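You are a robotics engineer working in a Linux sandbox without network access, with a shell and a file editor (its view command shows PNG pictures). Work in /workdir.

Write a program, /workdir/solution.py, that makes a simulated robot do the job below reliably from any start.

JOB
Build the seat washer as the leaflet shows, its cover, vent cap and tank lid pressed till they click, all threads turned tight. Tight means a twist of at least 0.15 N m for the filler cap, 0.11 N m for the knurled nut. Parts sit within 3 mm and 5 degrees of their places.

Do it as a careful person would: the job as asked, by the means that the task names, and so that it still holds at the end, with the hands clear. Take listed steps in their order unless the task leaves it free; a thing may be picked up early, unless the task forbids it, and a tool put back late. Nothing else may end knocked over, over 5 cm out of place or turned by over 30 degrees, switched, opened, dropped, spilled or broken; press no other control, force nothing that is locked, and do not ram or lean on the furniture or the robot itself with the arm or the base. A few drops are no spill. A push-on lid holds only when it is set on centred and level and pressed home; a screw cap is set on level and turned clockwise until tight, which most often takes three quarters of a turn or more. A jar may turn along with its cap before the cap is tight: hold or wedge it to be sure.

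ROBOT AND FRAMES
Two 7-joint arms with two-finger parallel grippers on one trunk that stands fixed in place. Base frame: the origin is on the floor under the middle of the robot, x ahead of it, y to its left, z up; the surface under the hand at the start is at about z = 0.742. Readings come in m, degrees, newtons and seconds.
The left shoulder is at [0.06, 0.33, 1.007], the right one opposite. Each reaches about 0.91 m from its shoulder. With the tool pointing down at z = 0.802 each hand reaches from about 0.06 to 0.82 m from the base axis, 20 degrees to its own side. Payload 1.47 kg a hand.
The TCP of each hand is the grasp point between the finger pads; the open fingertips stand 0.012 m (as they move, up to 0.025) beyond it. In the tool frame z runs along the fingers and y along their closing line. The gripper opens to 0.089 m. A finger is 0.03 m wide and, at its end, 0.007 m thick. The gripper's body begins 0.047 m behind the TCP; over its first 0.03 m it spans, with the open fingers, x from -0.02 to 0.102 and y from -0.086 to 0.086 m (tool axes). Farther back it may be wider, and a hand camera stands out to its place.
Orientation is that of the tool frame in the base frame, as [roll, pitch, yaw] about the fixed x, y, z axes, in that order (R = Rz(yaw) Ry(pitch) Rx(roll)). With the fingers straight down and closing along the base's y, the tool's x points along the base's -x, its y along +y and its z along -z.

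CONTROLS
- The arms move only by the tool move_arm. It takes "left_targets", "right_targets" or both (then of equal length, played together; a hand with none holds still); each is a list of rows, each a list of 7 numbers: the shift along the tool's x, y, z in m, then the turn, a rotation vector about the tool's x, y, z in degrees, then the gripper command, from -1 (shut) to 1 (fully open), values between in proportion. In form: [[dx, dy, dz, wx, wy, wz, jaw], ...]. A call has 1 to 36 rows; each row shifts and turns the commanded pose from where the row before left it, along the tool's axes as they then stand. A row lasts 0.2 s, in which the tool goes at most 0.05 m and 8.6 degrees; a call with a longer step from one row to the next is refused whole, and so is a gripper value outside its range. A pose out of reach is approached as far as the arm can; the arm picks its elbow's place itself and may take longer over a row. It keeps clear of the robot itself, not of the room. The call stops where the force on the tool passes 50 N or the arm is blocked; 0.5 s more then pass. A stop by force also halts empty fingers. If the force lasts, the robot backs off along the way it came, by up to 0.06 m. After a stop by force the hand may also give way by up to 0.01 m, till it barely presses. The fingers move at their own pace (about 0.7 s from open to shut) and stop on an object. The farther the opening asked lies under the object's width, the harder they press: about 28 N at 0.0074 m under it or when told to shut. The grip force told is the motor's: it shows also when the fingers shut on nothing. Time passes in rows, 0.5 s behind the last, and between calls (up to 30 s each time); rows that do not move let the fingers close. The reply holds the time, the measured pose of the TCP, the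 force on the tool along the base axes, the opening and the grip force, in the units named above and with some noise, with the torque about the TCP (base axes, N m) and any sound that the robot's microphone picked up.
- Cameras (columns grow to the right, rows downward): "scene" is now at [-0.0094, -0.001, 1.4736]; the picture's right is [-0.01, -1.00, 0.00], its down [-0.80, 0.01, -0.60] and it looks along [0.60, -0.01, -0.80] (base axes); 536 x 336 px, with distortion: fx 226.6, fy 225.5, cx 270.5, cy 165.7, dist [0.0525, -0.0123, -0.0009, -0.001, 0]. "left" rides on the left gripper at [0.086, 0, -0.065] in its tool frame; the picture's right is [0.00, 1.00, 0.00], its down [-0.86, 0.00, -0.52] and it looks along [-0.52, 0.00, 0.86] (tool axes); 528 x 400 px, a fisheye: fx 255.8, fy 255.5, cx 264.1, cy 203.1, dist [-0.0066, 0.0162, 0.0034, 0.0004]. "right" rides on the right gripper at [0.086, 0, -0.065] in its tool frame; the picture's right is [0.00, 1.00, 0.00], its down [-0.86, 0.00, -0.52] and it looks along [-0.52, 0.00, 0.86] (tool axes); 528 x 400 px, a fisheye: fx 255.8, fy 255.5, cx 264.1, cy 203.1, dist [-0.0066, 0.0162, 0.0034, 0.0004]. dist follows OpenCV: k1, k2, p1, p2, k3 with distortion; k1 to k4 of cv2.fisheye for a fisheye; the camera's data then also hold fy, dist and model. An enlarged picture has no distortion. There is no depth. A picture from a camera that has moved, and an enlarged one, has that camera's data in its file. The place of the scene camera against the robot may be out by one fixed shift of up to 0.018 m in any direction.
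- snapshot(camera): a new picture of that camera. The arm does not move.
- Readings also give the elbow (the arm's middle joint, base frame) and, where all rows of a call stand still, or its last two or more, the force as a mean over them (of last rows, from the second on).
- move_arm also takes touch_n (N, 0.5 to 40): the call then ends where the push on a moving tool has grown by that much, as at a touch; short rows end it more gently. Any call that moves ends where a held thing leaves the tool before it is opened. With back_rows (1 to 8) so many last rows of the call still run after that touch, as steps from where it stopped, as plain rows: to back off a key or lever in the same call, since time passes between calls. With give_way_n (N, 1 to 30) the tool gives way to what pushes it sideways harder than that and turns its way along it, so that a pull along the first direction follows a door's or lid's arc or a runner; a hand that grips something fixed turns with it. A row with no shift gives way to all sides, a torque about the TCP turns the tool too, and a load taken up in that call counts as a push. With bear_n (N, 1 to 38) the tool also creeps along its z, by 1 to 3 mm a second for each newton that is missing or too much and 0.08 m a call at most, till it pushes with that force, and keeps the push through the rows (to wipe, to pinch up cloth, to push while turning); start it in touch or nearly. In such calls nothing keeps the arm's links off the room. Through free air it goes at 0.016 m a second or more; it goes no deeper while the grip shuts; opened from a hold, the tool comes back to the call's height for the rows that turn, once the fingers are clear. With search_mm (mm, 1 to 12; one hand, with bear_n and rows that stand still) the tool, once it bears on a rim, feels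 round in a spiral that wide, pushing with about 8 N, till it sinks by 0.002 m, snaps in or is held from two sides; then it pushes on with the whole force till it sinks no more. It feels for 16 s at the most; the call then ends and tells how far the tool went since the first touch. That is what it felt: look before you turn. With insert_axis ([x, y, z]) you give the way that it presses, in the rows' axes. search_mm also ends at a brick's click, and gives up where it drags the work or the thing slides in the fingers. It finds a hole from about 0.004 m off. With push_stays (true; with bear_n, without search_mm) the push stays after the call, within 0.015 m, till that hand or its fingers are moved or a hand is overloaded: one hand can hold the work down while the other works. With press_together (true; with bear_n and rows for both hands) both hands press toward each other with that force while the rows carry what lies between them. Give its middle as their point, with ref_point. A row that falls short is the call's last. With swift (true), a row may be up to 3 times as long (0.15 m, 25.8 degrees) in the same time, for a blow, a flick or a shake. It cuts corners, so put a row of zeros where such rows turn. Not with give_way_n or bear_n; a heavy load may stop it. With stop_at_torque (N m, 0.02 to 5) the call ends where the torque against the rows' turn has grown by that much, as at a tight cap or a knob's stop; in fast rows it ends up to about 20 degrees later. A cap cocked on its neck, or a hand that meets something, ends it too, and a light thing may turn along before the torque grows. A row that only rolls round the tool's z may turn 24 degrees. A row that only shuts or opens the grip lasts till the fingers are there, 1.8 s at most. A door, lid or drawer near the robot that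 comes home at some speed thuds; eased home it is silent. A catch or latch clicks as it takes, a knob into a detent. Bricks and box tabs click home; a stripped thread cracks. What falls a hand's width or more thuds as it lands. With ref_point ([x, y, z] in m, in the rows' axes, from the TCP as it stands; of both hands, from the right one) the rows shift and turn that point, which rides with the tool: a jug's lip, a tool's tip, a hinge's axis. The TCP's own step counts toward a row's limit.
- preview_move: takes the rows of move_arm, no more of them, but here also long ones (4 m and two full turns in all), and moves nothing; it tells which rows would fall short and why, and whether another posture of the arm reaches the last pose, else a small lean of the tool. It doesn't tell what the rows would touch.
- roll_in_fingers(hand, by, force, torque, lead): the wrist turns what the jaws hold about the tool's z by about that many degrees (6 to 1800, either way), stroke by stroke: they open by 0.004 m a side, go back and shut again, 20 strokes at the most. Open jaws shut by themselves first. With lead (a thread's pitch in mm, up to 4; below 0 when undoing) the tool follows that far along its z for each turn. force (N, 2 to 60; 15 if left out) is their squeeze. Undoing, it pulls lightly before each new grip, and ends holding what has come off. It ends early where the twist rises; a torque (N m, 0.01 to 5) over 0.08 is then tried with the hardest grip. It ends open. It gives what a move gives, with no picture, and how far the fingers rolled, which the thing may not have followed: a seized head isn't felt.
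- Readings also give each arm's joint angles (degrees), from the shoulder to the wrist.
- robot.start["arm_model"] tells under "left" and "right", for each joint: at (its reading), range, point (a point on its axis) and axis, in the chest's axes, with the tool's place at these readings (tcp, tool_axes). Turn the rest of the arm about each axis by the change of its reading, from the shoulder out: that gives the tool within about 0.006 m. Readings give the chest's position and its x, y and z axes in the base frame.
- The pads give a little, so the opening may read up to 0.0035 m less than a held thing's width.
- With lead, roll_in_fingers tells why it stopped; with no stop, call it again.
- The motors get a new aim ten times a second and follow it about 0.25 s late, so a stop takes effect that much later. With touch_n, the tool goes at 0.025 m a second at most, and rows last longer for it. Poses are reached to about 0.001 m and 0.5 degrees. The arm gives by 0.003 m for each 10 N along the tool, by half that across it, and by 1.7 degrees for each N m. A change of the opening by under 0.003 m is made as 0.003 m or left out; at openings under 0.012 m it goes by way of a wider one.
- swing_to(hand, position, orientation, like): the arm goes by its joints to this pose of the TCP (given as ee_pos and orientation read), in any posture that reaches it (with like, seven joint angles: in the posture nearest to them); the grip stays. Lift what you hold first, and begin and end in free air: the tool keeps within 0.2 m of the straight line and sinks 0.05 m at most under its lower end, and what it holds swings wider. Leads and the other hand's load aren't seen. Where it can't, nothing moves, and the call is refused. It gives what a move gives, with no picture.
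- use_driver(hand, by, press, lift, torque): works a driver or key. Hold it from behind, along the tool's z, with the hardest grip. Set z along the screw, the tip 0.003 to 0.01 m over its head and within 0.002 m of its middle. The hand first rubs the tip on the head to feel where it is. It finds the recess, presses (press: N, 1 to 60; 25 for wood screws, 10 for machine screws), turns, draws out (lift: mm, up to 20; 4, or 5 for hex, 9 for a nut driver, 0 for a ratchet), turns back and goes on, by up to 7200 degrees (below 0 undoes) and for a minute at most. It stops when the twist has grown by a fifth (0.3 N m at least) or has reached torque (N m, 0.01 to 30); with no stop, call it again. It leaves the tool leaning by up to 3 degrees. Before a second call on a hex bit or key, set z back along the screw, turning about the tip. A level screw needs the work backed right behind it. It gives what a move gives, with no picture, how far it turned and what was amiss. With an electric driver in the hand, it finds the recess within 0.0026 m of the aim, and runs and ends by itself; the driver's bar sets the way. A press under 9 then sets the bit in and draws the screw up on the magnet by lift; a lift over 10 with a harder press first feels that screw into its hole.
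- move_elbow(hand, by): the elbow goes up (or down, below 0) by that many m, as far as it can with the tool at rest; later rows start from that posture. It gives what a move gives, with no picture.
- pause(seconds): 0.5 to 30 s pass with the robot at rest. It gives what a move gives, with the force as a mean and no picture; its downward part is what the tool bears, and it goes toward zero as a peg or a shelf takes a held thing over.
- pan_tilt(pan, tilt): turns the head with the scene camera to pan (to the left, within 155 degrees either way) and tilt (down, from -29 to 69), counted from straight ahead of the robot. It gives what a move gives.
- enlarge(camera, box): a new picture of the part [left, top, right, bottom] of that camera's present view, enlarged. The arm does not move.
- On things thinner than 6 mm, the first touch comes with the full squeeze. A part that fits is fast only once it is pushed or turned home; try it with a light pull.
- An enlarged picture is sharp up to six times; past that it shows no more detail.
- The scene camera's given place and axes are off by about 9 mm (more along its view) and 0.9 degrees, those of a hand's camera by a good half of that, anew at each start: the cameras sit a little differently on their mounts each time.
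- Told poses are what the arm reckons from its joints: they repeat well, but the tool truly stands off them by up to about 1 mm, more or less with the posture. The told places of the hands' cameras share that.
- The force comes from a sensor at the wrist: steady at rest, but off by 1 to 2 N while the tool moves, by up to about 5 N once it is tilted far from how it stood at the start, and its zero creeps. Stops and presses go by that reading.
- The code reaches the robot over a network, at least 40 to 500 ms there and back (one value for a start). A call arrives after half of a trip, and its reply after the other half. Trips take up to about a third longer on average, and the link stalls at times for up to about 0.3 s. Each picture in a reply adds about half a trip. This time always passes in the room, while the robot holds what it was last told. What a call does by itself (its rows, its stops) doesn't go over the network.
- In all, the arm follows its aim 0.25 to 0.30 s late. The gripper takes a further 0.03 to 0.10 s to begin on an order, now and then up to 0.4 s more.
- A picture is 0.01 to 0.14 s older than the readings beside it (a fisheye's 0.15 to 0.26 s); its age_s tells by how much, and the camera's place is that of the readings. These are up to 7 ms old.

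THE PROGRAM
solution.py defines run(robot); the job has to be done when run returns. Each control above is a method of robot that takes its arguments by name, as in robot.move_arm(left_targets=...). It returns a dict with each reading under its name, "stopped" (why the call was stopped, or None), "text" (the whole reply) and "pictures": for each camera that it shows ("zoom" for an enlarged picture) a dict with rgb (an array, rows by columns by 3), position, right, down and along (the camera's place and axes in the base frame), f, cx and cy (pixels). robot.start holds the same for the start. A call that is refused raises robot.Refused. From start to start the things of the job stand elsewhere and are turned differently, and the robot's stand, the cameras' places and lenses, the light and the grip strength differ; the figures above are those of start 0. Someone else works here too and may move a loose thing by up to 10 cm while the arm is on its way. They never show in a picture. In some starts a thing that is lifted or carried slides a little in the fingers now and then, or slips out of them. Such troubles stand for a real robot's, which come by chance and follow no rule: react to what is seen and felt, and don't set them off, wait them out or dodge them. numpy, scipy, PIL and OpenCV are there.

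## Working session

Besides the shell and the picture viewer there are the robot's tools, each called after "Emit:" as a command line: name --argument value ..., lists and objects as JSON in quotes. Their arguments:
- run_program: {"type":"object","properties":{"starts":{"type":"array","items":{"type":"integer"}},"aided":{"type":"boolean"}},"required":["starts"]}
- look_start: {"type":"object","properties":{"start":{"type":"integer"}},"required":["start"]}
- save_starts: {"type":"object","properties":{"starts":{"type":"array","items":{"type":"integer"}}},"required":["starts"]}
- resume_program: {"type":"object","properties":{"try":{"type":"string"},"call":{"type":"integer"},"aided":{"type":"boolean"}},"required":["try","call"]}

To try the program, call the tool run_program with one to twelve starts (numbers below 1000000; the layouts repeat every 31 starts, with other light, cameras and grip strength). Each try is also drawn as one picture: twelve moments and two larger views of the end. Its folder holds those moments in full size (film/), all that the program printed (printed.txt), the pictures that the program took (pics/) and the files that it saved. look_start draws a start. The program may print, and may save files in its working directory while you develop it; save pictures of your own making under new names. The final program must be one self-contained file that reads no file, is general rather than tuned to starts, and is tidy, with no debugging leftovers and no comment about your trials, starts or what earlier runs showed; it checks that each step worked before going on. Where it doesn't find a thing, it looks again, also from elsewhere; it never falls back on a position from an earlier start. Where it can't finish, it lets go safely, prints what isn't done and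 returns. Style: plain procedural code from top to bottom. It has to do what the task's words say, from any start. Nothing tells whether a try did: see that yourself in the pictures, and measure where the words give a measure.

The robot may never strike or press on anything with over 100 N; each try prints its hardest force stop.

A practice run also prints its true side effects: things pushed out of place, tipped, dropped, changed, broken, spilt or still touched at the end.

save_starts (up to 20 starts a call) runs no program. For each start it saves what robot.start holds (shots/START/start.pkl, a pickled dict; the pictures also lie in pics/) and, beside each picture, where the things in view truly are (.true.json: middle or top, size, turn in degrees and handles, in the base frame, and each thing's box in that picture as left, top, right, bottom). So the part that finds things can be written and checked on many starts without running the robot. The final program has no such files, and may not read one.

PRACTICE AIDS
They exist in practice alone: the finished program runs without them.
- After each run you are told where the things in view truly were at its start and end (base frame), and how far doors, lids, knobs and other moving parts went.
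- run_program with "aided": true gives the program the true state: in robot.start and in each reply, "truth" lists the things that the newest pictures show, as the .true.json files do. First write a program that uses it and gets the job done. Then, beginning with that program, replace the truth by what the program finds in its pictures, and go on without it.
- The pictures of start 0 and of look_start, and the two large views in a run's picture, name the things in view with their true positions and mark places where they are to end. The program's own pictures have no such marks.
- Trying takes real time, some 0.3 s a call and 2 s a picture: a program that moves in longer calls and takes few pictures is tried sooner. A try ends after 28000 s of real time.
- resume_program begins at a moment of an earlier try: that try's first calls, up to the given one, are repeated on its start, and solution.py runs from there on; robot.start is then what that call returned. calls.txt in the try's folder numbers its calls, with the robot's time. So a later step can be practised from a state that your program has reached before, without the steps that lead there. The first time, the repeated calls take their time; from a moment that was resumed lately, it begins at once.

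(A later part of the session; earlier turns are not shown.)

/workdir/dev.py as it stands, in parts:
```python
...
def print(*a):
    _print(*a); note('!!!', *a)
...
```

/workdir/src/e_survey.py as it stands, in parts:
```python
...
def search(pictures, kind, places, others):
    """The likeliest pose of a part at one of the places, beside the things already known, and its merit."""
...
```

Emit:
run_program --starts '[0,1,2,3,4,5,6,7,8,9,10,13]' --aided true

```text
start 0: the program ran to its end; ended at 681 s after 311 calls; force stops 0; side effects: none; picture: runs/040_start0/film.png
truly, at the start (base frame, m): washer base middle [0.586, -0.073, 0.766], turned -87.0 degrees; tank seal middle [0.382, -0.011, 0.746], turned -57.0 degrees; tank seal middle [0.521, 0.136, 0.746], turned -7.0 degrees; clean tank middle [0.648, 0.149, 0.799], turned 78.0 degrees; strainer middle [0.7, 0.02, 0.753], turned -45.0 degrees; waste tank middle [0.664, -0.361, 0.79], turned 71.0 degrees; float middle [0.462, -0.286, 0.751], turned -85.0 degrees; motor boot middle [0.453, 0.106, 0.76], turned 82.0 degrees; motor middle [0.463, -0.093, 0.782], turned 117.0 degrees; impeller middle [0.462, 0.031, 0.748], turned 106.0 degrees; foam filter middle [0.396, -0.238, 0.751], turned -7.0 degrees; brush nozzle middle [0.39, -0.122, 0.786], turned 82.0 degrees; filler cap middle [0.594, 0.249, 0.754], turned -25.0 degrees; tank lid middle [0.54, -0.373, 0.756], turned -117.0 degrees; knurled nut middle [0.415, 0.21, 0.748], turned 31.0 degrees; motor cover middle [0.458, -0.165, 0.794], turned -95.0 degrees
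truly, at the end (base frame, m): washer base middle [0.586, -0.073, 0.766], turned -87.0 degrees; tank seal middle [0.382, -0.011, 0.746], turned -57.0 degrees; tank seal middle [0.521, 0.136, 0.746], turned -7.0 degrees; clean tank middle [0.648, 0.149, 0.799], turned 78.0 degrees; strainer middle [0.7, 0.02, 0.753], turned -45.0 degrees; waste tank middle [0.664, -0.361, 0.79], turned 71.0 degrees; float middle [0.389, 0.142, 0.751], turned 169.0 degrees; motor boot middle [0.379, 0.051, 0.76], turned 42.0 degrees; motor middle [0.463, -0.093, 0.782], turned 117.0 degrees; impeller middle [0.462, 0.031, 0.748], turned 106.0 degrees; foam filter middle [0.396, -0.238, 0.751], turned -7.0 degrees; brush nozzle middle [0.435, -0.033, 0.786], turned 180.0 degrees; filler cap middle [0.594, 0.249, 0.754], turned -25.0 degrees; tank lid middle [0.54, -0.373, 0.756], turned -117.0 degrees; knurled nut middle [0.467, 0.119, 0.748], turned 34.0 degrees; motor cover middle [0.458, -0.165, 0.794], turned -95.0 degrees

start 1: the program ran to its end; ended at 795 s after 334 calls; force stops 0; side effects: none; picture: runs/040_start1/film.png
truly, at the start (base frame, m): washer base middle [0.703, -0.045, 0.766], turned -93.0 degrees; tank seal middle [0.696, -0.26, 0.746], turned -46.0 degrees; tank seal middle [0.673, 0.212, 0.746], turned -150.0 degrees; clean tank middle [0.774, 0.243, 0.799], turned -34.0 degrees; strainer middle [0.492, 0.095, 0.753], turned -175.0 degrees; waste tank middle [0.794, -0.286, 0.79], turned -12.0 degrees; float middle [0.543, -0.001, 0.751], turned 13.0 degrees; motor boot middle [0.6, 0.252, 0.76], turned -29.0 degrees; motor middle [0.522, 0.21, 0.782], turned -3.0 degrees; impeller middle [0.555, 0.132, 0.748], turned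 80.0 degrees; foam filter middle [0.461, -0.373, 0.751], turned 125.0 degrees; brush nozzle middle [0.642, -0.233, 0.786], turned -100.0 degrees; filler cap middle [0.743, 0.143, 0.754], turned -9.0 degrees; tank lid middle [0.655, -0.342, 0.756], turned -114.0 degrees; knurled nut middle [0.586, 0.05, 0.748], turned -87.0 degrees; motor cover middle [0.506, -0.13, 0.771], turned -52.0 degrees
truly, at the end (base frame, m): washer base middle [0.703, -0.045, 0.766], turned -93.0 degrees; tank seal middle [0.696, -0.26, 0.746], turned -46.0 degrees; tank seal middle [0.673, 0.212, 0.746], turned -150.0 degrees; clean tank middle [0.535, -0.015, 0.799], turned -139.0 degrees; strainer middle [0.475, 0.103, 0.753], turned 82.0 degrees; waste tank middle [0.834, -0.183, 0.771], turned 167.0 degrees; float middle [0.449, -0.016, 0.751], turned 40.0 degrees; motor boot middle [0.6, 0.252, 0.76], turned -29.0 degrees; motor middle [0.522, 0.21, 0.782], turned -3.0 degrees; impeller middle [0.555, 0.132, 0.748], turned 80.0 degrees; foam filter middle [0.461, -0.373, 0.751], turned 125.0 degrees; brush nozzle middle [0.642, -0.233, 0.786], turned -100.0 degrees; filler cap middle [0.743, 0.143, 0.754], turned -9.0 degrees; tank lid middle [0.655, -0.342, 0.756], turned -114.0 degrees; knurled nut middle [0.586, 0.05, 0.748], turned -87.0 degrees; motor cover middle [0.506, -0.13, 0.771], turned -52.0 degrees

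start 2: the program ran to its end; ended at 769 s after 339 calls; force stops 0; side effects: none; picture: runs/040_start2/film.png
truly, at the start (base frame, m): washer base middle [0.645, -0.09, 0.766], turned -90.0 degrees; tank seal middle [0.753, -0.149, 0.746], turned -122.0 degrees; tank seal middle [0.507, 0.052, 0.746], turned -47.0 degrees; clean tank middle [0.757, 0.236, 0.799], turned 122.0 degrees; strainer middle [0.443, 0.19, 0.753], turned -23.0 degrees; waste tank middle [0.671, -0.373, 0.79], turned 179.0 degrees; float middle [0.451, -0.39, 0.751], turned -82.0 degrees; motor boot middle [0.59, 0.094, 0.76], turned 91.0 degrees; motor middle [0.552, 0.179, 0.782], turned -123.0 degrees; impeller middle [0.768, -0.014, 0.748], turned 71.0 degrees; foam filter middle [0.512, -0.019, 0.751], turned 7.0 degrees; brush nozzle middle [0.528, -0.121, 0.786], turned -141.0 degrees; filler cap middle [0.7, 0.095, 0.754], turned -113.0 degrees; tank lid middle [0.551, -0.292, 0.756], turned -58.0 degrees; knurled nut middle [0.405, -0.227, 0.748], turned -130.0 degrees; motor cover middle [0.776, -0.292, 0.771], turned 54.0 degrees
truly, at the end (base frame, m): washer base middle [0.645, -0.09, 0.766], turned -90.0 degrees; tank seal middle [0.753, -0.149, 0.746], turned -122.0 degrees; tank seal middle [0.507, 0.052, 0.746], turned -47.0 degrees; clean tank middle [0.757, 0.236, 0.799], turned 122.0 degrees; strainer middle [0.443, 0.19, 0.753], turned -23.0 degrees; waste tank middle [0.562, -0.371, 0.778], turned 121.0 degrees; float middle [0.42, -0.278, 0.751], turned -26.0 degrees; motor boot middle [0.59, 0.094, 0.76], turned 91.0 degrees; motor middle [0.552, 0.179, 0.782], turned -123.0 degrees; impeller middle [0.835, -0.025, 0.746],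 turned 75.0 degrees; foam filter middle [0.512, -0.019, 0.751], turned 7.0 degrees; brush nozzle middle [0.427, 0.103, 0.786], turned 0.0 degrees; filler cap middle [0.7, 0.095, 0.754], turned -113.0 degrees; tank lid middle [0.551, -0.292, 0.756], turned -58.0 degrees; knurled nut middle [0.419, -0.015, 0.748], turned -43.0 degrees; motor cover middle [0.776, -0.292, 0.771], turned 54.0 degrees

start 3: the program ran to its end; ended at 2508 s after 987 calls; force stops 0; side effects: sw cover on the floor; picture: runs/040_start3/film.png
truly, at the start (base frame, m): washer base middle [0.722, -0.151, 0.766], turned -95.0 degrees; tank seal middle [0.642, 0.134, 0.746], turned -84.0 degrees; tank seal middle [0.81, 0.121, 0.746], turned 17.0 degrees; clean tank middle [0.724, 0.127, 0.799], turned -84.0 degrees; strainer middle [0.584, -0.131, 0.753], turned 23.0 degrees; waste tank middle [0.801, -0.376, 0.79], turned -72.0 degrees; float middle [0.45, -0.314, 0.751], turned -61.0 degrees; motor boot middle [0.508, 0.085, 0.76], turned 18.0 degrees; motor middle [0.487, 0.001, 0.782], turned -47.0 degrees; impeller middle [0.492, -0.19, 0.748], turned 69.0 degrees; foam filter middle [0.542, -0.274, 0.751], turned -167.0 degrees; brush nozzle middle [0.548, -0.377, 0.786], turned -134.0 degrees; filler cap middle [0.788, 0.047, 0.754], turned -26.0 degrees; tank lid middle [0.634, -0.374, 0.756], turned -165.0 degrees; knurled nut middle [0.698, 0.028, 0.748], turned 121.0 degrees; motor cover middle [0.49, -0.098, 0.771], turned 166.0 degrees
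truly, at the end (base frame, m): washer base middle [0.722, -0.151, 0.766], turned -95.0 degrees; tank seal middle [0.642, 0.134, 0.746], turned -84.0 degrees; clean tank middle [0.724, 0.127, 0.799], turned -84.0 degrees; strainer middle [0.584, -0.131, 0.753], turned 23.0 degrees; waste tank middle [0.921, -0.423, 0.769], turned 154.0 degrees; float middle [0.45, -0.314, 0.751], turned -61.0 degrees; motor boot middle [0.625, -0.056, 0.76], turned 1.0 degrees; motor middle [0.487, 0.001, 0.782], turned -47.0 degrees; impeller middle [0.492, -0.19, 0.748], turned 69.0 degrees; foam filter middle [0.542, -0.274, 0.751], turned -167.0 degrees; brush nozzle middle [0.481, -0.065, 0.786], turned 125.0 degrees; filler cap middle [0.788, 0.047, 0.754], turned -26.0 degrees; tank lid middle [0.633, -0.375, 0.756], turned -164.0 degrees; knurled nut middle [0.698, 0.028, 0.748], turned 121.0 degrees; motor cover middle [0.354, -0.2, 0.029], turned -118.0 degrees; vent cap middle [0.457, -0.416, 0.753], turned -104.0 degrees

start 4: the program ran to its end; ended at 1046 s after 410 calls; force stops 0; side effects: none; picture: runs/040_start4/film.png
truly, at the start (base frame, m): washer base middle [0.645, -0.04, 0.766], turned -90.0 degrees; tank seal middle [0.755, 0.019, 0.746], turned 50.0 degrees; tank seal middle [0.721, 0.158, 0.746], turned -119.0 degrees; clean tank middle [0.478, 0.302, 0.799], turned -112.0 degrees; strainer middle [0.661, 0.133, 0.753], turned -41.0 degrees; waste tank middle [0.778, -0.291, 0.79], turned -111.0 degrees; float middle [0.59, -0.225, 0.751], turned 144.0 degrees; motor boot middle [0.57, 0.191, 0.76], turned -127.0 degrees; motor middle [0.541, 0.041, 0.782], turned -100.0 degrees; impeller middle [0.478, 0.038, 0.748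], turned 166.0 degrees; foam filter middle [0.512, -0.076, 0.751], turned 139.0 degrees; brush nozzle middle [0.757, -0.136, 0.786], turned -107.0 degrees; filler cap middle [0.726, 0.239, 0.754], turned 103.0 degrees; tank lid middle [0.599, -0.305, 0.756], turned -107.0 degrees; knurled nut middle [0.459, 0.16, 0.748], turned -23.0 degrees; motor cover middle [0.477, -0.172, 0.771], turned -165.0 degrees
truly, at the end (base frame, m): washer base middle [0.645, -0.04, 0.766], turned -90.0 degrees; tank seal middle [0.755, 0.019, 0.746], turned 50.0 degrees; tank seal middle [0.721, 0.158, 0.746], turned -119.0 degrees; clean tank middle [0.478, 0.302, 0.799], turned -112.0 degrees; strainer middle [0.661, 0.133, 0.753], turned -41.0 degrees; waste tank middle [0.633, 0.256, 0.79], turned -40.0 degrees; float middle [0.469, -0.255, 0.751], turned -36.0 degrees; motor boot middle [0.57, 0.191, 0.76], turned -127.0 degrees; motor middle [0.541, 0.041, 0.782], turned -100.0 degrees; impeller middle [0.478, 0.038, 0.748], turned 166.0 degrees; foam filter middle [0.512, -0.076, 0.751], turned 139.0 degrees; brush nozzle middle [0.744, -0.078, 0.752], turned 167.0 degrees; filler cap middle [0.726, 0.239, 0.754], turned 103.0 degrees; tank lid middle [0.599, -0.305, 0.756], turned -107.0 degrees; knurled nut middle [0.547, 0.106, 0.748], turned -54.0 degrees; motor cover middle [0.471, -0.155, 0.771], turned 102.0 degrees

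start 5: the program ran to its end; ended at 672 s after 267 calls; force stops 0; side effects: none; picture: runs/040_start5/film.png
truly, at the start (base frame, m): washer base middle [0.688, -0.182, 0.766], turned -4.0 degrees; tank seal middle [0.549, 0.045, 0.746], turned 57.0 degrees; tank seal middle [0.665, 0.199, 0.746], turned 1.0 degrees; clean tank middle [0.618, 0.049, 0.799], turned -4.0 degrees; strainer middle [0.695, 0.012, 0.753], turned -21.0 degrees; waste tank middle [0.809, -0.367, 0.79], turned -177.0 degrees; float middle [0.48, -0.353, 0.751], turned -175.0 degrees; motor boot middle [0.518, 0.121, 0.76], turned 157.0 degrees; motor middle [0.495, 0.007, 0.782], turned -174.0 degrees; impeller middle [0.488, -0.061, 0.748], turned -146.0 degrees; foam filter middle [0.486, -0.142, 0.751], turned -69.0 degrees; brush nozzle middle [0.75, -0.04, 0.786], turned 83.0 degrees; filler cap middle [0.759, 0.098, 0.754], turned -156.0 degrees; tank lid middle [0.664, -0.385, 0.756], turned 11.0 degrees; knurled nut middle [0.754, 0.16, 0.748], turned -29.0 degrees; motor cover middle [0.536, -0.412, 0.771], turned -7.0 degrees
truly, at the end (base frame, m): washer base middle [0.688, -0.182, 0.766], turned -4.0 degrees; tank seal middle [0.549, 0.045, 0.746], turned 57.0 degrees; tank seal middle [0.665, 0.199, 0.746], turned 1.0 degrees; clean tank middle [0.564, -0.316, 0.799], turned -100.0 degrees; strainer middle [0.695, 0.012, 0.753], turned -21.0 degrees; waste tank middle [0.868, -0.353, 0.795], turned -163.0 degrees; float middle [0.48, -0.353, 0.751], turned -175.0 degrees; motor boot middle [0.518, 0.121, 0.76], turned 157.0 degrees; motor middle [0.495, 0.007, 0.782], turned -174.0 degrees; impeller middle [0.488, -0.061, 0.748], turned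 -146.0 degrees; foam filter middle [0.532, -0.163, 0.751], turned -75.0 degrees; brush nozzle middle [0.75, -0.04, 0.786], turned 83.0 degrees; filler cap middle [0.759, 0.098, 0.754], turned -156.0 degrees; tank lid middle [0.664, -0.385, 0.756], turned 11.0 degrees; knurled nut middle [0.693, -0.031, 0.748], turned 164.0 degrees; motor cover middle [0.536, -0.412, 0.771], turned -7.0 degrees

start 6: the program ran to its end; ended at 642 s after 285 calls; force stops 0; side effects: none; picture: runs/040_start6/film.png
truly, at the start (base frame, m): washer base middle [0.678, 0.074, 0.766], turned -92.0 degrees; tank seal middle [0.505, 0.205, 0.746], turned -68.0 degrees; tank seal middle [0.621, 0.274, 0.746], turned -178.0 degrees; clean tank middle [0.706, 0.325, 0.799], turned 60.0 degrees; strainer middle [0.545, 0.256, 0.753], turned -97.0 degrees; waste tank middle [0.821, -0.208, 0.79], turned 93.0 degrees; float middle [0.535, 0.07, 0.751], turned -8.0 degrees; motor boot middle [0.507, 0.138, 0.76], turned 111.0 degrees; motor middle [0.517, 0.32, 0.782], turned 86.0 degrees; impeller middle [0.541, 0.384, 0.748], turned -103.0 degrees; foam filter middle [0.56, -0.063, 0.751], turned 176.0 degrees; brush nozzle middle [0.811, -0.087, 0.786], turned -179.0 degrees; filler cap middle [0.802, 0.234, 0.754], turned -9.0 degrees; tank lid middle [0.667, -0.18, 0.756], turned 167.0 degrees; knurled nut middle [0.493, -0.1, 0.748], turned 122.0 degrees; motor cover middle [0.484, 0.007, 0.771], turned 179.0 degrees
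truly, at the end (base frame, m): washer base middle [0.678, 0.074, 0.766], turned -92.0 degrees; tank seal middle [0.505, 0.205, 0.746], turned -68.0 degrees; tank seal middle [0.621, 0.274, 0.746], turned -178.0 degrees; clean tank middle [0.713, 0.328, 0.799], turned 160.0 degrees; strainer middle [0.545, 0.256, 0.753], turned -97.0 degrees; waste tank middle [0.821, -0.208, 0.79], turned 93.0 degrees; float middle [0.535, 0.07, 0.751], turned -8.0 degrees; motor boot middle [0.507, 0.138, 0.76], turned 111.0 degrees; motor middle [0.517, 0.32, 0.782], turned 86.0 degrees; impeller middle [0.603, 0.237, 0.748], turned -103.0 degrees; foam filter middle [0.56, -0.063, 0.751], turned 176.0 degrees; brush nozzle middle [0.592, -0.134, 0.786], turned -80.0 degrees; filler cap middle [0.871, 0.287, 0.752], turned -113.0 degrees; tank lid middle [0.667, -0.18, 0.756], turned 167.0 degrees; knurled nut middle [0.493, -0.1, 0.748], turned 122.0 degrees; motor cover middle [0.484, 0.007, 0.771], turned 179.0 degrees

start 7: the program ran to its end; ended at 751 s after 311 calls; force stops 0; side effects: none; picture: runs/040_start7/film.png
truly, at the start (base frame, m): washer base middle [0.713, -0.087, 0.766], turned -92.0 degrees; tank seal middle [0.458, 0.179, 0.746], turned -38.0 degrees; tank seal middle [0.491, -0.047, 0.746], turned -127.0 degrees; clean tank middle [0.732, 0.108, 0.799], turned -97.0 degrees; strainer middle [0.531, 0.167, 0.753], turned 82.0 degrees; waste tank middle [0.805, -0.365, 0.79], turned 87.0 degrees; float middle [0.673, -0.286, 0.751], turned -151.0 degrees; motor boot middle [0.569, -0.072, 0.76], turned -132.0 degrees; motor middle [0.59, 0.161, 0.782], turned -19.0 degrees; impeller middle [0.496, -0.234, 0.748], turned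 -105.0 degrees; foam filter middle [0.574, -0.216, 0.751], turned -10.0 degrees; brush nozzle middle [0.812, -0.28, 0.786], turned -109.0 degrees; filler cap middle [0.824, 0.096, 0.754], turned 78.0 degrees; tank lid middle [0.668, -0.373, 0.756], turned -87.0 degrees; knurled nut middle [0.505, -0.134, 0.748], turned 2.0 degrees; motor cover middle [0.551, 0.029, 0.771], turned 25.0 degrees
truly, at the end (base frame, m): washer base middle [0.713, -0.087, 0.766], turned -92.0 degrees; tank seal middle [0.458, 0.179, 0.746], turned -38.0 degrees; tank seal middle [0.491, -0.047, 0.746], turned -127.0 degrees; clean tank middle [0.689, 0.133, 0.799], turned -140.0 degrees; strainer middle [0.531, 0.167, 0.753], turned 82.0 degrees; waste tank middle [0.805, -0.365, 0.79], turned 87.0 degrees; float middle [0.673, -0.286, 0.751], turned -151.0 degrees; motor boot middle [0.553, -0.072, 0.76], turned -130.0 degrees; motor middle [0.476, -0.096, 0.782], turned -76.0 degrees; impeller middle [0.496, -0.234, 0.748], turned -105.0 degrees; foam filter middle [0.574, -0.216, 0.751], turned -10.0 degrees; brush nozzle middle [0.812, -0.28, 0.786], turned -109.0 degrees; filler cap middle [0.824, 0.096, 0.754], turned 78.0 degrees; tank lid middle [0.68, -0.338, 0.756], turned -87.0 degrees; knurled nut middle [0.505, -0.134, 0.748], turned 2.0 degrees; motor cover middle [0.507, 0.053, 0.771], turned 31.0 degrees

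start 8: the program ran to its end; ended at 1167 s after 511 calls; force stops 0; side effects: none; picture: runs/040_start8/film.png
truly, at the start (base frame, m): washer base middle [0.612, -0.136, 0.766], turned -88.0 degrees; tank seal middle [0.434, -0.034, 0.746], turned 165.0 degrees; tank seal middle [0.424, 0.171, 0.746], turned -108.0 degrees; clean tank middle [0.669, 0.136, 0.799], turned 91.0 degrees; strainer middle [0.444, 0.054, 0.753], turned -62.0 degrees; waste tank middle [0.711, -0.4, 0.79], turned 79.0 degrees; float middle [0.725, -0.156, 0.751], turned 115.0 degrees; motor boot middle [0.494, -0.213, 0.76], turned -100.0 degrees; motor middle [0.49, 0.133, 0.782], turned 23.0 degrees; impeller middle [0.496, -0.131, 0.748], turned -95.0 degrees; foam filter middle [0.413, -0.245, 0.751], turned 15.0 degrees; brush nozzle middle [0.645, -0.335, 0.791], turned 0.0 degrees; filler cap middle [0.663, 0.044, 0.754], turned -96.0 degrees; tank lid middle [0.554, -0.416, 0.756], turned 100.0 degrees; knurled nut middle [0.464, -0.322, 0.748], turned -179.0 degrees; motor cover middle [0.365, 0.022, 0.771], turned 88.0 degrees
truly, at the end (base frame, m):

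start 9: the program ran to its end; ended at 1208 s after 455 calls; force stops 0; side effects: none; picture: runs/040_start9/film.png
truly, at the start (base frame, m): washer base middle [0.683, 0.057, 0.766], turned -89.0 degrees; tank seal middle [0.763, 0.334, 0.746], turned -25.0 degrees; tank seal middle [0.469, 0.214, 0.746], turned -154.0 degrees; clean tank middle [0.678, 0.329, 0.799], turned -83.0 degrees; strainer middle [0.796, 0.204, 0.753], turned 27.0 degrees; waste tank middle [0.74, -0.205, 0.79], turned 180.0 degrees; float middle [0.494, -0.133, 0.751], turned 13.0 degrees; motor boot middle [0.491, 0.083, 0.76], turned 174.0 degrees; motor middle [0.589, 0.343, 0.782], turned -83.0 degrees; impeller middle [0.816, 0.012, 0.748], turned 99.0 degrees; foam filter middle [0.57, -0.124, 0.751], turned -106.0 degrees; brush nozzle middle [0.807, -0.129, 0.786], turned -67.0 degrees; filler cap middle [0.659, 0.248, 0.754], turned 44.0 degrees; tank lid middle [0.645, -0.261, 0.756], turned 12.0 degrees; knurled nut middle [0.571, 0.177, 0.748], turned 34.0 degrees; motor cover middle [0.524, -0.009, 0.771], turned -15.0 degrees
truly, at the end (base frame, m): washer base middle [0.683, 0.057, 0.766], turned -89.0 degrees; tank seal middle [0.763, 0.334, 0.746], turned -25.0 degrees; tank seal middle [0.469, 0.214, 0.746], turned -154.0 degrees; clean tank middle [0.678, 0.329, 0.799], turned -83.0 degrees; strainer middle [0.796, 0.204, 0.753], turned 27.0 degrees; waste tank middle [0.74, -0.205, 0.79], turned 180.0 degrees; float middle [0.487, 0.294, 0.751], turned -132.0 degrees; motor boot middle [0.491, 0.083, 0.76], turned 174.0 degrees; motor middle [0.589, 0.343, 0.782], turned -83.0 degrees; impeller middle [0.816, 0.012, 0.748], turned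 99.0 degrees; foam filter middle [0.585, -0.099, 0.751], turned -114.0 degrees; brush nozzle middle [0.807, -0.129, 0.786], turned -67.0 degrees; filler cap middle [0.498, 0.164, 0.754], turned -106.0 degrees; tank lid middle [0.649, -0.246, 0.756], turned 15.0 degrees; knurled nut middle [0.571, 0.177, 0.748], turned 34.0 degrees; motor cover middle [0.524, -0.009, 0.771], turned -15.0 degrees

start 10: the program ran to its end; ended at 2143 s after 761 calls; force stops 0; side effects: sw cover on the floor; picture: runs/040_start10/film.png
truly, at the start (base frame, m): washer base middle [0.579, -0.074, 0.766], turned -89.0 degrees; tank seal middle [0.512, 0.181, 0.746], turned -40.0 degrees; tank seal middle [0.58, 0.214, 0.746], turned 66.0 degrees; clean tank middle [0.694, 0.227, 0.799], turned 59.0 degrees; strainer middle [0.519, 0.113, 0.753], turned -164.0 degrees; waste tank middle [0.703, -0.366, 0.79], turned 95.0 degrees; float middle [0.438, -0.23, 0.751], turned -24.0 degrees; motor boot middle [0.434, 0.179, 0.76], turned -20.0 degrees; motor middle [0.702, -0.021, 0.782], turned -161.0 degrees; impeller middle [0.426, 0.047, 0.748], turned -17.0 degrees; foam filter middle [0.711, -0.274, 0.751], turned 90.0 degrees; brush nozzle middle [0.435, -0.295, 0.786], turned -34.0 degrees; filler cap middle [0.634, 0.113, 0.754], turned -147.0 degrees; tank lid middle [0.546, -0.368, 0.756], turned -90.0 degrees; knurled nut middle [0.369, -0.21, 0.748], turned 8.0 degrees; motor cover middle [0.426, -0.095, 0.794], turned -94.0 degrees
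truly, at the end (base frame, m): washer base middle [0.579, -0.074, 0.766], turned -89.0 degrees; tank seal middle [0.512, 0.181, 0.746], turned -40.0 degrees; tank seal middle [0.58, 0.214, 0.746], turned 66.0 degrees; clean tank middle [0.694, 0.227, 0.799], turned 59.0 degrees; strainer middle [0.519, 0.113, 0.753], turned -164.0 degrees; waste tank middle [0.421, -0.117, 0.79], turned 100.0 degrees; float middle [0.438, -0.23, 0.751], turned -24.0 degrees; motor boot middle [0.434, 0.179, 0.76], turned -20.0 degrees; motor middle [0.702, -0.021, 0.782], turned -161.0 degrees; impeller middle [0.455, 0.024, 0.748], turned -17.0 degrees; foam filter middle [0.711, -0.274, 0.751], turned 90.0 degrees; brush nozzle middle [0.435, -0.295, 0.786], turned -34.0 degrees; filler cap middle [0.634, 0.113, 0.754], turned -147.0 degrees; tank lid middle [0.58, -0.175, 0.8], turned -78.0 degrees; knurled nut middle [0.369, -0.21, 0.748], turned 8.0 degrees; motor cover middle [-0.012, -0.344, 0.029], turned -61.0 degrees

start 13: the program ran to its end; ended at 694 s after 277 calls; force stops 0; side effects: none; picture: runs/040_start13/film.png
truly, at the start (base frame, m): washer base middle [0.695, -0.09, 0.766], turned -90.0 degrees; tank seal middle [0.602, 0.094, 0.746], turned -88.0 degrees; tank seal middle [0.774, 0.163, 0.746], turned -112.0 degrees; clean tank middle [0.683, 0.143, 0.799], turned 84.0 degrees; strainer middle [0.781, 0.082, 0.753], turned -144.0 degrees; waste tank middle [0.7, -0.379, 0.79], turned 2.0 degrees; float middle [0.657, -0.278, 0.751], turned -162.0 degrees; motor boot middle [0.533, 0.014, 0.76], turned -131.0 degrees; motor middle [0.49, -0.089, 0.782], turned 127.0 degrees; impeller middle [0.498, 0.088, 0.748], turned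 -88.0 degrees; foam filter middle [0.583, -0.316, 0.751], turned -98.0 degrees; brush nozzle middle [0.775, -0.343, 0.786], turned -114.0 degrees; filler cap middle [0.519, 0.18, 0.754], turned 22.0 degrees; tank lid middle [0.592, -0.41, 0.756], turned -55.0 degrees; knurled nut middle [0.812, -0.06, 0.748], turned 99.0 degrees; motor cover middle [0.573, -0.199, 0.771], turned 98.0 degrees
truly, at the end (base frame, m): washer base middle [0.695, -0.09, 0.766], turned -90.0 degrees; tank seal middle [0.602, 0.094, 0.746], turned -88.0 degrees; tank seal middle [0.774, 0.163, 0.746], turned -112.0 degrees; clean tank middle [0.683, 0.143, 0.799], turned 84.0 degrees; strainer middle [0.781, 0.082, 0.753], turned -144.0 degrees; waste tank middle [0.673, -0.285, 0.79], turned -41.0 degrees; float middle [0.742, -0.324, 0.751], turned -103.0 degrees; motor boot middle [0.534, 0.015, 0.76], turned -129.0 degrees; motor middle [0.49, -0.089, 0.782], turned 127.0 degrees; impeller middle [0.498, 0.088, 0.748], turned -88.0 degrees; foam filter middle [0.608, -0.266, 0.751], turned -100.0 degrees; brush nozzle middle [0.538, -0.05, 0.757], turned 47.0 degrees; filler cap middle [0.519, 0.18, 0.754], turned 22.0 degrees; tank lid middle [0.592, -0.41, 0.756], turned -55.0 degrees; knurled nut middle [0.812, -0.06, 0.748], turned 99.0 degrees; motor cover middle [0.531, -0.204, 0.771], turned -172.0 degrees
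```

```bash
cd /workdir; for s in 0 1 2 3 4 5 6 7 8 9 10 13; do grep -h 'RESULT\|setup\|Error' runs/040_start$s/log.txt | sed "s/^/$s /; s/RESULT //" | cut -c1-260; done; cat /tmp/t10.txt | grep -c . ; grep 'RESCUE\|FAIL\|Error' /tmp/t10.txt
```

```text
0 OK boot ([0.379, 0.051, 0.76], 0)  -> tilt 0 mine 0 26s
0 OK nozzle ([0.363, -0.125, 0.753], 100) 101>0 -> tilt 0 mine 0 160s
0 OK float ([0.414, -0.437, 0.754], 90) [no hand can get at it] 88>139 -> tilt 0 mine 0 248s
0 OK nut ([0.467, 0.119, 0.748], 0)  -> tilt 0 mine 0 23s
1 OK float ([0.532, 0.005, 0.756], 90) 90>139 [it slipped out of the fingers] -> tilt 169 mine 0 142s
1 FAIL waste ([0.834, -0.183, 0.771], 90) [no hand can get at it] [no hand can get at it] -> tilt 90 mine 89 118s
1 OK strainer ([0.569, 0.097, 0.756], 72) 71>0 -> tilt 0 mine 0 117s
1 OK clean ([0.807, 0.249, 0.788], 90) 92>90 91>0 -> tilt 0 mine 0 216s
2 FAIL waste ([0.562, -0.371, 0.778], 95) 94>0 [the fingers met something] 95>0 [the fingers met something] 95>0 [the fingers met something] 95>0 [the fingers met something] 95>0 [the fingers met something] 95>0 [the fingers met something] -> tilt 95 mine 95 1
2 OK impeller ([0.835, -0.025, 0.746], 0)  -> tilt 0 mine 0 26s
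2 OK nut ([0.553, -0.123, 0.752], 90) nozzle:0>0 91>41 -> tilt 0 mine 0 197s
2 FAIL float ([0.443, -0.246, 0.756], 90) 91>139 [no hand can get at it] [no hand can get at it] -> tilt 180 mine 0 177s
3 FAIL waste ([0.921, -0.423, 0.769], 90) [no hand can get at it] [no hand can get at it] -> tilt 90 mine 89 71s
3 FAIL cover None [it is nowhere to be seen] [it is nowhere to be seen] [it is nowhere to be seen] [it is nowhere to be seen] [it is nowhere to be seen] [it is nowhere to be seen] -> tilt 90 mine 0 1982s
3 OK boot ([0.625, -0.056, 0.76], 0)  -> tilt 0 mine 0 25s
3 OK nozzle ([0.65, -0.297, 0.752], 94) 99>90 [it slipped out of the fingers] 92>0 -> tilt 0 mine 0 204s
4 OK waste ([0.792, -0.215, 0.788], 90) 90>90 90>0 -> tilt 0 mine 0 277s
4 !!! (setup) nozzle it isn't where it was
4 OK vent None 91>51 [it isn't where it was] 89>51 -> tilt None mine 0 419s
4 OK nut ([0.547, 0.106, 0.748], 180)  -> tilt 180 mine 0 26s
4 OK float ([0.635, -0.263, 0.751], 0) 0>0 -> tilt 0 mine 0 108s
5 OK nut ([0.693, -0.031, 0.748], 180)  -> tilt 180 mine 0 28s
5 OK clean ([0.627, 0.162, 0.793], 88) 86>0 [the fingers missed it] 87>0 -> tilt 0 mine 0 238s
5 FAIL waste ([0.868, -0.353, 0.795], 45) [no hand can get at it] [no hand can get at it] -> tilt 45 mine 45 115s
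5 FAIL foam ([0.532, -0.163, 0.751], 0) [no hand can get at it] [no hand can get at it] -> tilt 0 mine 0 73s
6 OK impeller ([0.603, 0.237, 0.748], 0)  -> tilt 0 mine 0 22s
6 OK clean ([0.731, 0.234, 0.799], 50) 50>0 -> tilt 0 mine 0 110s
6 OK cap ([0.871, 0.287, 0.752], 0)  -> tilt 0 mine 0 21s
6 OK nozzle ([0.772, -0.089, 0.759], 81) 81>0 [the fingers met something] 81>90 77>0 -> tilt 0 mine 0 292s
7 OK lid ([0.68, -0.338, 0.756], 0)  -> tilt 0 mine 0 27s
7 OK cover ([0.567, 0.111, 0.771], 90) 90>0 [the fingers met something] 90>0 [the fingers met something] 90>90 -> tilt 90 mine 91 220s
7 OK motor ([0.583, -0.031, 0.76], 90) 90>0 -> tilt 0 mine 0 120s
7 OK clean ([0.706, 0.119, 0.771], 90) 92>0 -> tilt 0 mine 0 125s
8 OK motor ([0.508, 0.064, 0.782], 0)  -> tilt 0 mine 0 23s
8 OK float ([0.764, -0.152, 0.749], 180) 0>0 [the fingers met something] 0>0 [the fingers met something] 0>0 [the fingers met something] 0>0 [the fingers met something] 0>0 -> tilt 180 mine 0 169s
8 FAIL strainer ([0.444, 0.054, 0.753], 0) 179>90 110>90 [it isn't where it was] 109>90 [it isn't where it was] 74>0 [the arm can't reach there] 74>0 [the arm can't reach there] 74>0 [the arm can't reach there] 74>0 [the arm can't reach there] -> tilt 0 mine 7
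8 OK cap ([0.663, 0.044, 0.754], 0) 82>0 -> tilt 0 mine 0 261s
9 OK float ([0.457, -0.038, 0.756], 90) 90>90 88>139 -> tilt 0 mine 0 231s
9 OK lid ([0.65, -0.245, 0.756], 0) [no hand can get at it] [the fingers missed it] [something has been moved] -> tilt 0 mine 0 574s
9 OK cap ([0.63, 0.283, 0.763], 90) 90>42 -> tilt 0 mine 0 155s
9 FAIL foam ([0.585, -0.099, 0.751], 0) [no hand can get at it] [no hand can get at it] -> tilt 0 mine 0 68s
10 FAIL cover ([-0.012, -0.344, 0.029], 90) 90>0 [it isn't where it was] [it is nowhere to be seen] [it is nowhere to be seen] [it isn't where it was] [it is nowhere to be seen] [it is nowhere to be seen] -> tilt 90 mine 107 1738s
10 OK impeller ([0.455, 0.024, 0.748], 0)  -> tilt 0 mine 0 26s
10 OK waste ([0.599, -0.345, 0.788], 65) 65>0 -> tilt 0 mine 0 128s
10 OK lid ([0.58, -0.175, 0.8], 14)  -> tilt 14 mine 12 28s
13 OK float ([0.741, -0.324, 0.751], 180) nozzle:0>0 -> tilt 180 mine 0 117s
13 FAIL vent None 109>51 [no hand can get at it] [no hand can get at it] -> tilt None mine 0 230s
13 OK waste ([0.673, -0.285, 0.79], 0)  -> tilt 0 mine 0 29s
13 FAIL foam ([0.608, -0.266, 0.751], 0) [no hand can get at it] [no hand can get at it] -> tilt 0 mine 0 85s
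41
026_start2 9s firs:36R8 cove:39R75RESCUE>8R0
034_start2 47s firs:36R8 cove:39R75RESCUE>8R0
036_start64 17s firs:36R8 cove:39R75RESCUE>8R0
```

```bash
cd /workdir; cat lg.py | head -20; python3 - <<'E'
import re
def seg(s,name):
    L=open('/workdir/runs/040_start%d/log.txt'%s).read().split('\n')
    a=[i for i,l in enumerate(L) if 'checkpoint drop_'+name in l][0];b=[i for i,l in enumerate(L) if l.startswith('RESULT') and i>a][0]
    return L[a:b]
def show(s,name,pat,n=30,w=210):
    print('-----',s,name);L=seg(s,name);k=0
    for i,l in enumerate(L):
        if re.search(pat,l):
            if l.startswith('!!!'): print('   ',re.sub(r'J\[.*?\]','',L[i-1])[:w])
            print(re.sub(r' +',' ',l)[:w]);k+=1
            if k>=n: break
pat='PLAN|!!!|sought|true-minus|sight |askew'
show(2,'waste',pat,14);show(8,'strainer',pat,44);show(7,'cover',pat,18)
E
```

```text
import sys,re
# compact log: lg.py run [from_tag [to_tag]] ; only non-call lines
L=open('/workdir/runs/%s/log.txt'%sys.argv[1]).read().split('\n')
pat=sys.argv[2] if len(sys.argv)>2 else 'PLAN|!!!|held|pressed|seated|Trace|Error'
last=''
for l in L:
    if l.startswith('#'): last=l.split()[0]
    if re.search(pat,l): print(last if not l.startswith('#') else '',re.sub(r'\s+',' ',l)[:int(sys.argv[3]) if len(sys.argv)>3 else 130])
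----- 2 waste
 sought waste [ 562.92 -323.84 779.9 ] tilt 94.2 yaw 123.6
 true-minus-mine waste [-1.4 0.7 1.6] true [0.562, -0.371, 0.778] tilt 95 yaw 121.0
PLAN waste RELAY 79 right pinch 9 back 30 tilt 45 from [ 563. -324. 780.] roll 120 to [ 487. -197. 742.] roll -42
 sight waste 0.66 d[-0.69 1.17 1.52] r[ 0.48 -0.05 -0.12] [ 562.22 -322.67 781.41] tilt 94.6 yaw 120.2
 askew waste 0 [ 562.22 -322.67 781.41] tilt 94.6 yaw 120.2
 true-minus-mine waste [-0.6 -0.5 0.5] true [0.562, -0.371, 0.778] tilt 95 yaw 121.0
    #80 203s move_ R 20 {'touch_n': 5} [565.6, -451.9, 801.6] F [-0.5, 0.3, 0.3] Tz -0.09 g 17.3 0.1  stopped in row 13 (right hand): TOUCH 
!!! waste the fingers met something
PLAN waste RELAY 81 right pinch 2.8 back 30 tilt 45 from [ 562. -323. 781.] roll 123 to [ 487. -197. 742.] roll 42
    #86 216s move_ R 7 {'touch_n': 5} [520.1, -456.3, 865.6] F [-0.4, 0.2, 0.6] Tz -0.07 g 11.2 0.1  stopped in row 4 (right hand): TOUCH 
!!! waste the fingers met something
PLAN waste RELAY 81 right pinch 2.8 back 30 tilt 45 from [ 562. -323. 781.] roll 123 to [ 487. -197. 742.] roll 42
    #92 228s move_ R 7 {'touch_n': 5} [520.2, -455.8, 865.7] F [-0.2, 0.3, 0.6] Tz -0.04 g 11.2 0.1  stopped in row 3 (right hand): TOUCH 
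!!! waste the fingers met something
PLAN waste RELAY 81 right pinch 2.8 back 30 tilt 45 from [ 562. -323. 781.] roll 123 to [ 487. -197. 742.] roll 42
    #98 239s move_ R 7 {'touch_n': 5} [520.2, -456.5, 865.8] F [-0.3, 0.3, 1.0] Tz -0.06 g 11.2 0.0  stopped in row 4 (right hand): TOUCH 
!!! waste the fingers met something
PLAN waste RELAY 81 right pinch 2.8 back 30 tilt 45 from [ 562. -323. 781.] roll 123 to [ 487. -197. 742.] roll 42
----- 8 strainer
 sought strainer [485.67 -55.79 765.39] tilt 179.0 yaw -179.9
 true-minus-mine strainer [-41.7 110. -0.9] true [0.444, 0.054, 0.753] tilt 0 yaw -62.0
PLAN strainer RELAY 46 right pinch 21.2 back 0 tilt 120 from [486. -56. 765.] roll 66 to [ 389. -319. 762.] roll -1
 sight strainer 0.92 d[ 1.95 -0.16 -0.21] r[ 0.25 -0.04 0.36] [487.61 -55.95 765.18] tilt 179.2 yaw -179.5
 true-minus-mine strainer [-43.7 110.1 -0.7] true [0.444, 0.054, 0.753] tilt 0 yaw -62.0
 true-minus-mine strainer [ 66.5 373.3 -38.9] true [0.444, 0.054, 0.753] tilt 0 yaw -62.0
 sought strainer [ 355.61 -319.09 764.08] tilt 109.5 yaw 180.0
 true-minus-mine strainer [ 77.6 372.6 -7.2] true [0.444, 0.054, 0.753] tilt 0 yaw -62.0
PLAN strainer RELAY 37 right pinch 30.8 back 0 tilt 90 from [ 356. -319. 764.] roll 1 to [449. 97. 761.] roll 111
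 sight strainer 0 d[0. 0. 0.] r[ 0. 0. -0.] [ 355.61 -319.09 764.08] tilt 109.5 yaw 180.0
 askew strainer 0 [ 355.61 -319.09 764.08] tilt 109.5 yaw 180.0
       askew strainer 0 [ 355.61 -319.09  764.08] tilt 109.5 yaw 180.0
!!! strainer it isn't where it was
 sought strainer [ 355.67 -318.64 764.04] tilt 109.4 yaw -179.7
 true-minus-mine strainer [ 77.5 372.2 -7.2] true [0.444, 0.054, 0.753] tilt 0 yaw -62.0
PLAN strainer RELAY 37 right pinch 30.8 back 0 tilt 90 from [ 356. -319. 764.] roll 0 to [449. 97. 761.] roll 111
 sight strainer 0 d[0. 0. 0.] r[-0. 0. 0.] [ 355.67 -318.64 764.04] tilt 109.4 yaw -179.7
 askew strainer 0 [ 355.67 -318.64 764.04] tilt 109.4 yaw -179.7
       askew strainer 0 [ 355.67 -318.64  764.04] tilt 109.4 yaw -179.7
!!! strainer it isn't where it was
 sought strainer [ 366.71 -307.98 752.75] tilt 74.0 yaw -172.6
 true-minus-mine strainer [ 88.3 362. -2.9] true [0.444, 0.054, 0.753] tilt 0 yaw -62.0
PLAN strainer RELAY 16 right pinch 30.8 back 0 tilt 30 from [ 367. -308. 753.] roll -13 to [ 378. -319. 742.] roll -15
    #372 847s move_ R 4  [344.5, -306.4, 958.1] F [0.6, 1.2, 0.6] Tz -0.12 g 38.7 0.1   {'right hand out of reach, approached as far as the arm can': 'row 1 (row 1: joint 2, 4 at its end (1 is at the shoulder); sho
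!!! strainer the arm can't reach there
PLAN strainer RELAY 16 right pinch 30.8 back 0 tilt 30 from [ 367. -308. 753.] roll -13 to [ 378. -319. 742.] roll -15
    #379 857s move_ R 4  [344.6, -307.1, 957.5] F [0.3, 1.0, 0.3] Tz -0.1 g 38.7 0.0   {'right hand out of reach, approached as far as the arm can': 'row 1 (row 1: joint 2, 4 at its end (1 is at the shoulder); shor
!!! strainer the arm can't reach there
PLAN strainer RELAY 16 right pinch 30.8 back 0 tilt 30 from [ 367. -308. 753.] roll -13 to [ 378. -319. 742.] roll -15
    #386 866s move_ R 4  [344.7, -306.5, 957.5] F [0.4, 1.1, 0.5] Tz -0.11 g 38.7 0.1   {'right hand out of reach, approached as far as the arm can': 'row 1 (row 1: joint 2, 4 at its end (1 is at the shoulder); sho
!!! strainer the arm can't reach there
PLAN strainer RELAY 16 right pinch 30.8 back 0 tilt 30 from [ 367. -308. 753.] roll -13 to [ 378. -319. 742.] roll -15
    #393 876s move_ R 4  [344.6, -306.4, 958.1] F [0.5, 1.1, 0.4] Tz -0.11 g 38.7 0.0   {'right hand out of reach, approached as far as the arm can': 'row 1 (row 1: joint 2, 4 at its end (1 is at the shoulder); sho
!!! strainer the arm can't reach there
----- 7 cover
 sought cover [515.66 108.77 771.13] tilt 90.2 yaw -175.3
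 true-minus-mine cover [-0.5 -1.4 0.1] true [0.567, 0.111, 0.771] tilt 90 yaw -86.0
PLAN cover RELAY 41 left pinch 58 back 0 tilt 75 from [516. 109. 771.] roll 30 to [550. 23. 742.] roll 12
 sight cover 0.75 d[-1.68 -0.48 0.38] r[-0.01 0.17 0.13] [513.99 108.29 771.51] tilt 90.4 yaw -175.4
 true-minus-mine cover [ 1.1 -1. -0.1] true [0.567, 0.111, 0.771] tilt 90 yaw -86.0
    #114 298s move_ L 16 {'touch_n': 5} [556.9, 108.7, 790.6] F [0.4, 0.1, 0.2] Tz 0.03 g 66.0 0.2  stopped in row 13 (left hand): TOUCH 
!!! cover the fingers met something
PLAN cover RELAY 45 left pinch 58 back 0 tilt 75 from [514. 108. 772.] roll 30 to [550. 23. 742.] roll 12
 sight cover 0.75 d[-0.05 0.79 -0.1 ] r[-0. 0.04 -0.04] [513.93 109.08 771.41] tilt 90.4 yaw -175.5
 true-minus-mine cover [ 1.2 -0.8 -0. ] true [0.567, 0.112, 0.771] tilt 90 yaw -86.0
    #122 314s move_ L 16 {'touch_n': 5} [557.6, 109.0, 790.3] F [-0.2, 0.0, 0.3] Tz 0.03 g 66.0 0.1  stopped in row 13 (left hand): TOUCH 
!!! cover the fingers met something
PLAN cover RELAY 47 right pinch 58 back 0 tilt 105 from [514. 109. 771.] roll -37 to [531. 8. 775.] roll 87
 sight cover 0.8 d[-0.04 -0.75 -0.57] r[ 0.02 -0.28 0.16] [513.9 108.33 770.84] tilt 90.2 yaw -174.8
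 true-minus-mine cover [ 1.2 -0.1 0.3] true [0.567, 0.112, 0.771] tilt 90 yaw -86.0
 true-minus-mine cover [0.8 0.3 0.3] true [0.506, 0.054, 0.805] tilt 90 yaw 30.0
 sought cover [533.13 8.69 771.7 ] tilt 90.5 yaw 36.2
 true-minus-mine cover [-2.1 -0.7 -0.2] true [0.505, 0.053, 0.771] tilt 90 yaw 30.0
PLAN cover final 15 right pinch 58 back 0 tilt 60 from [533. 9. 772.] roll 64 to [711. -88. 766.] roll 11
 sight cover 0.77 d[-2.34 -0.81 -0.52] r[ 0.15 0.08 -0.12] [530.78 7.88 771.18] tilt 90.4 yaw 34.2
```

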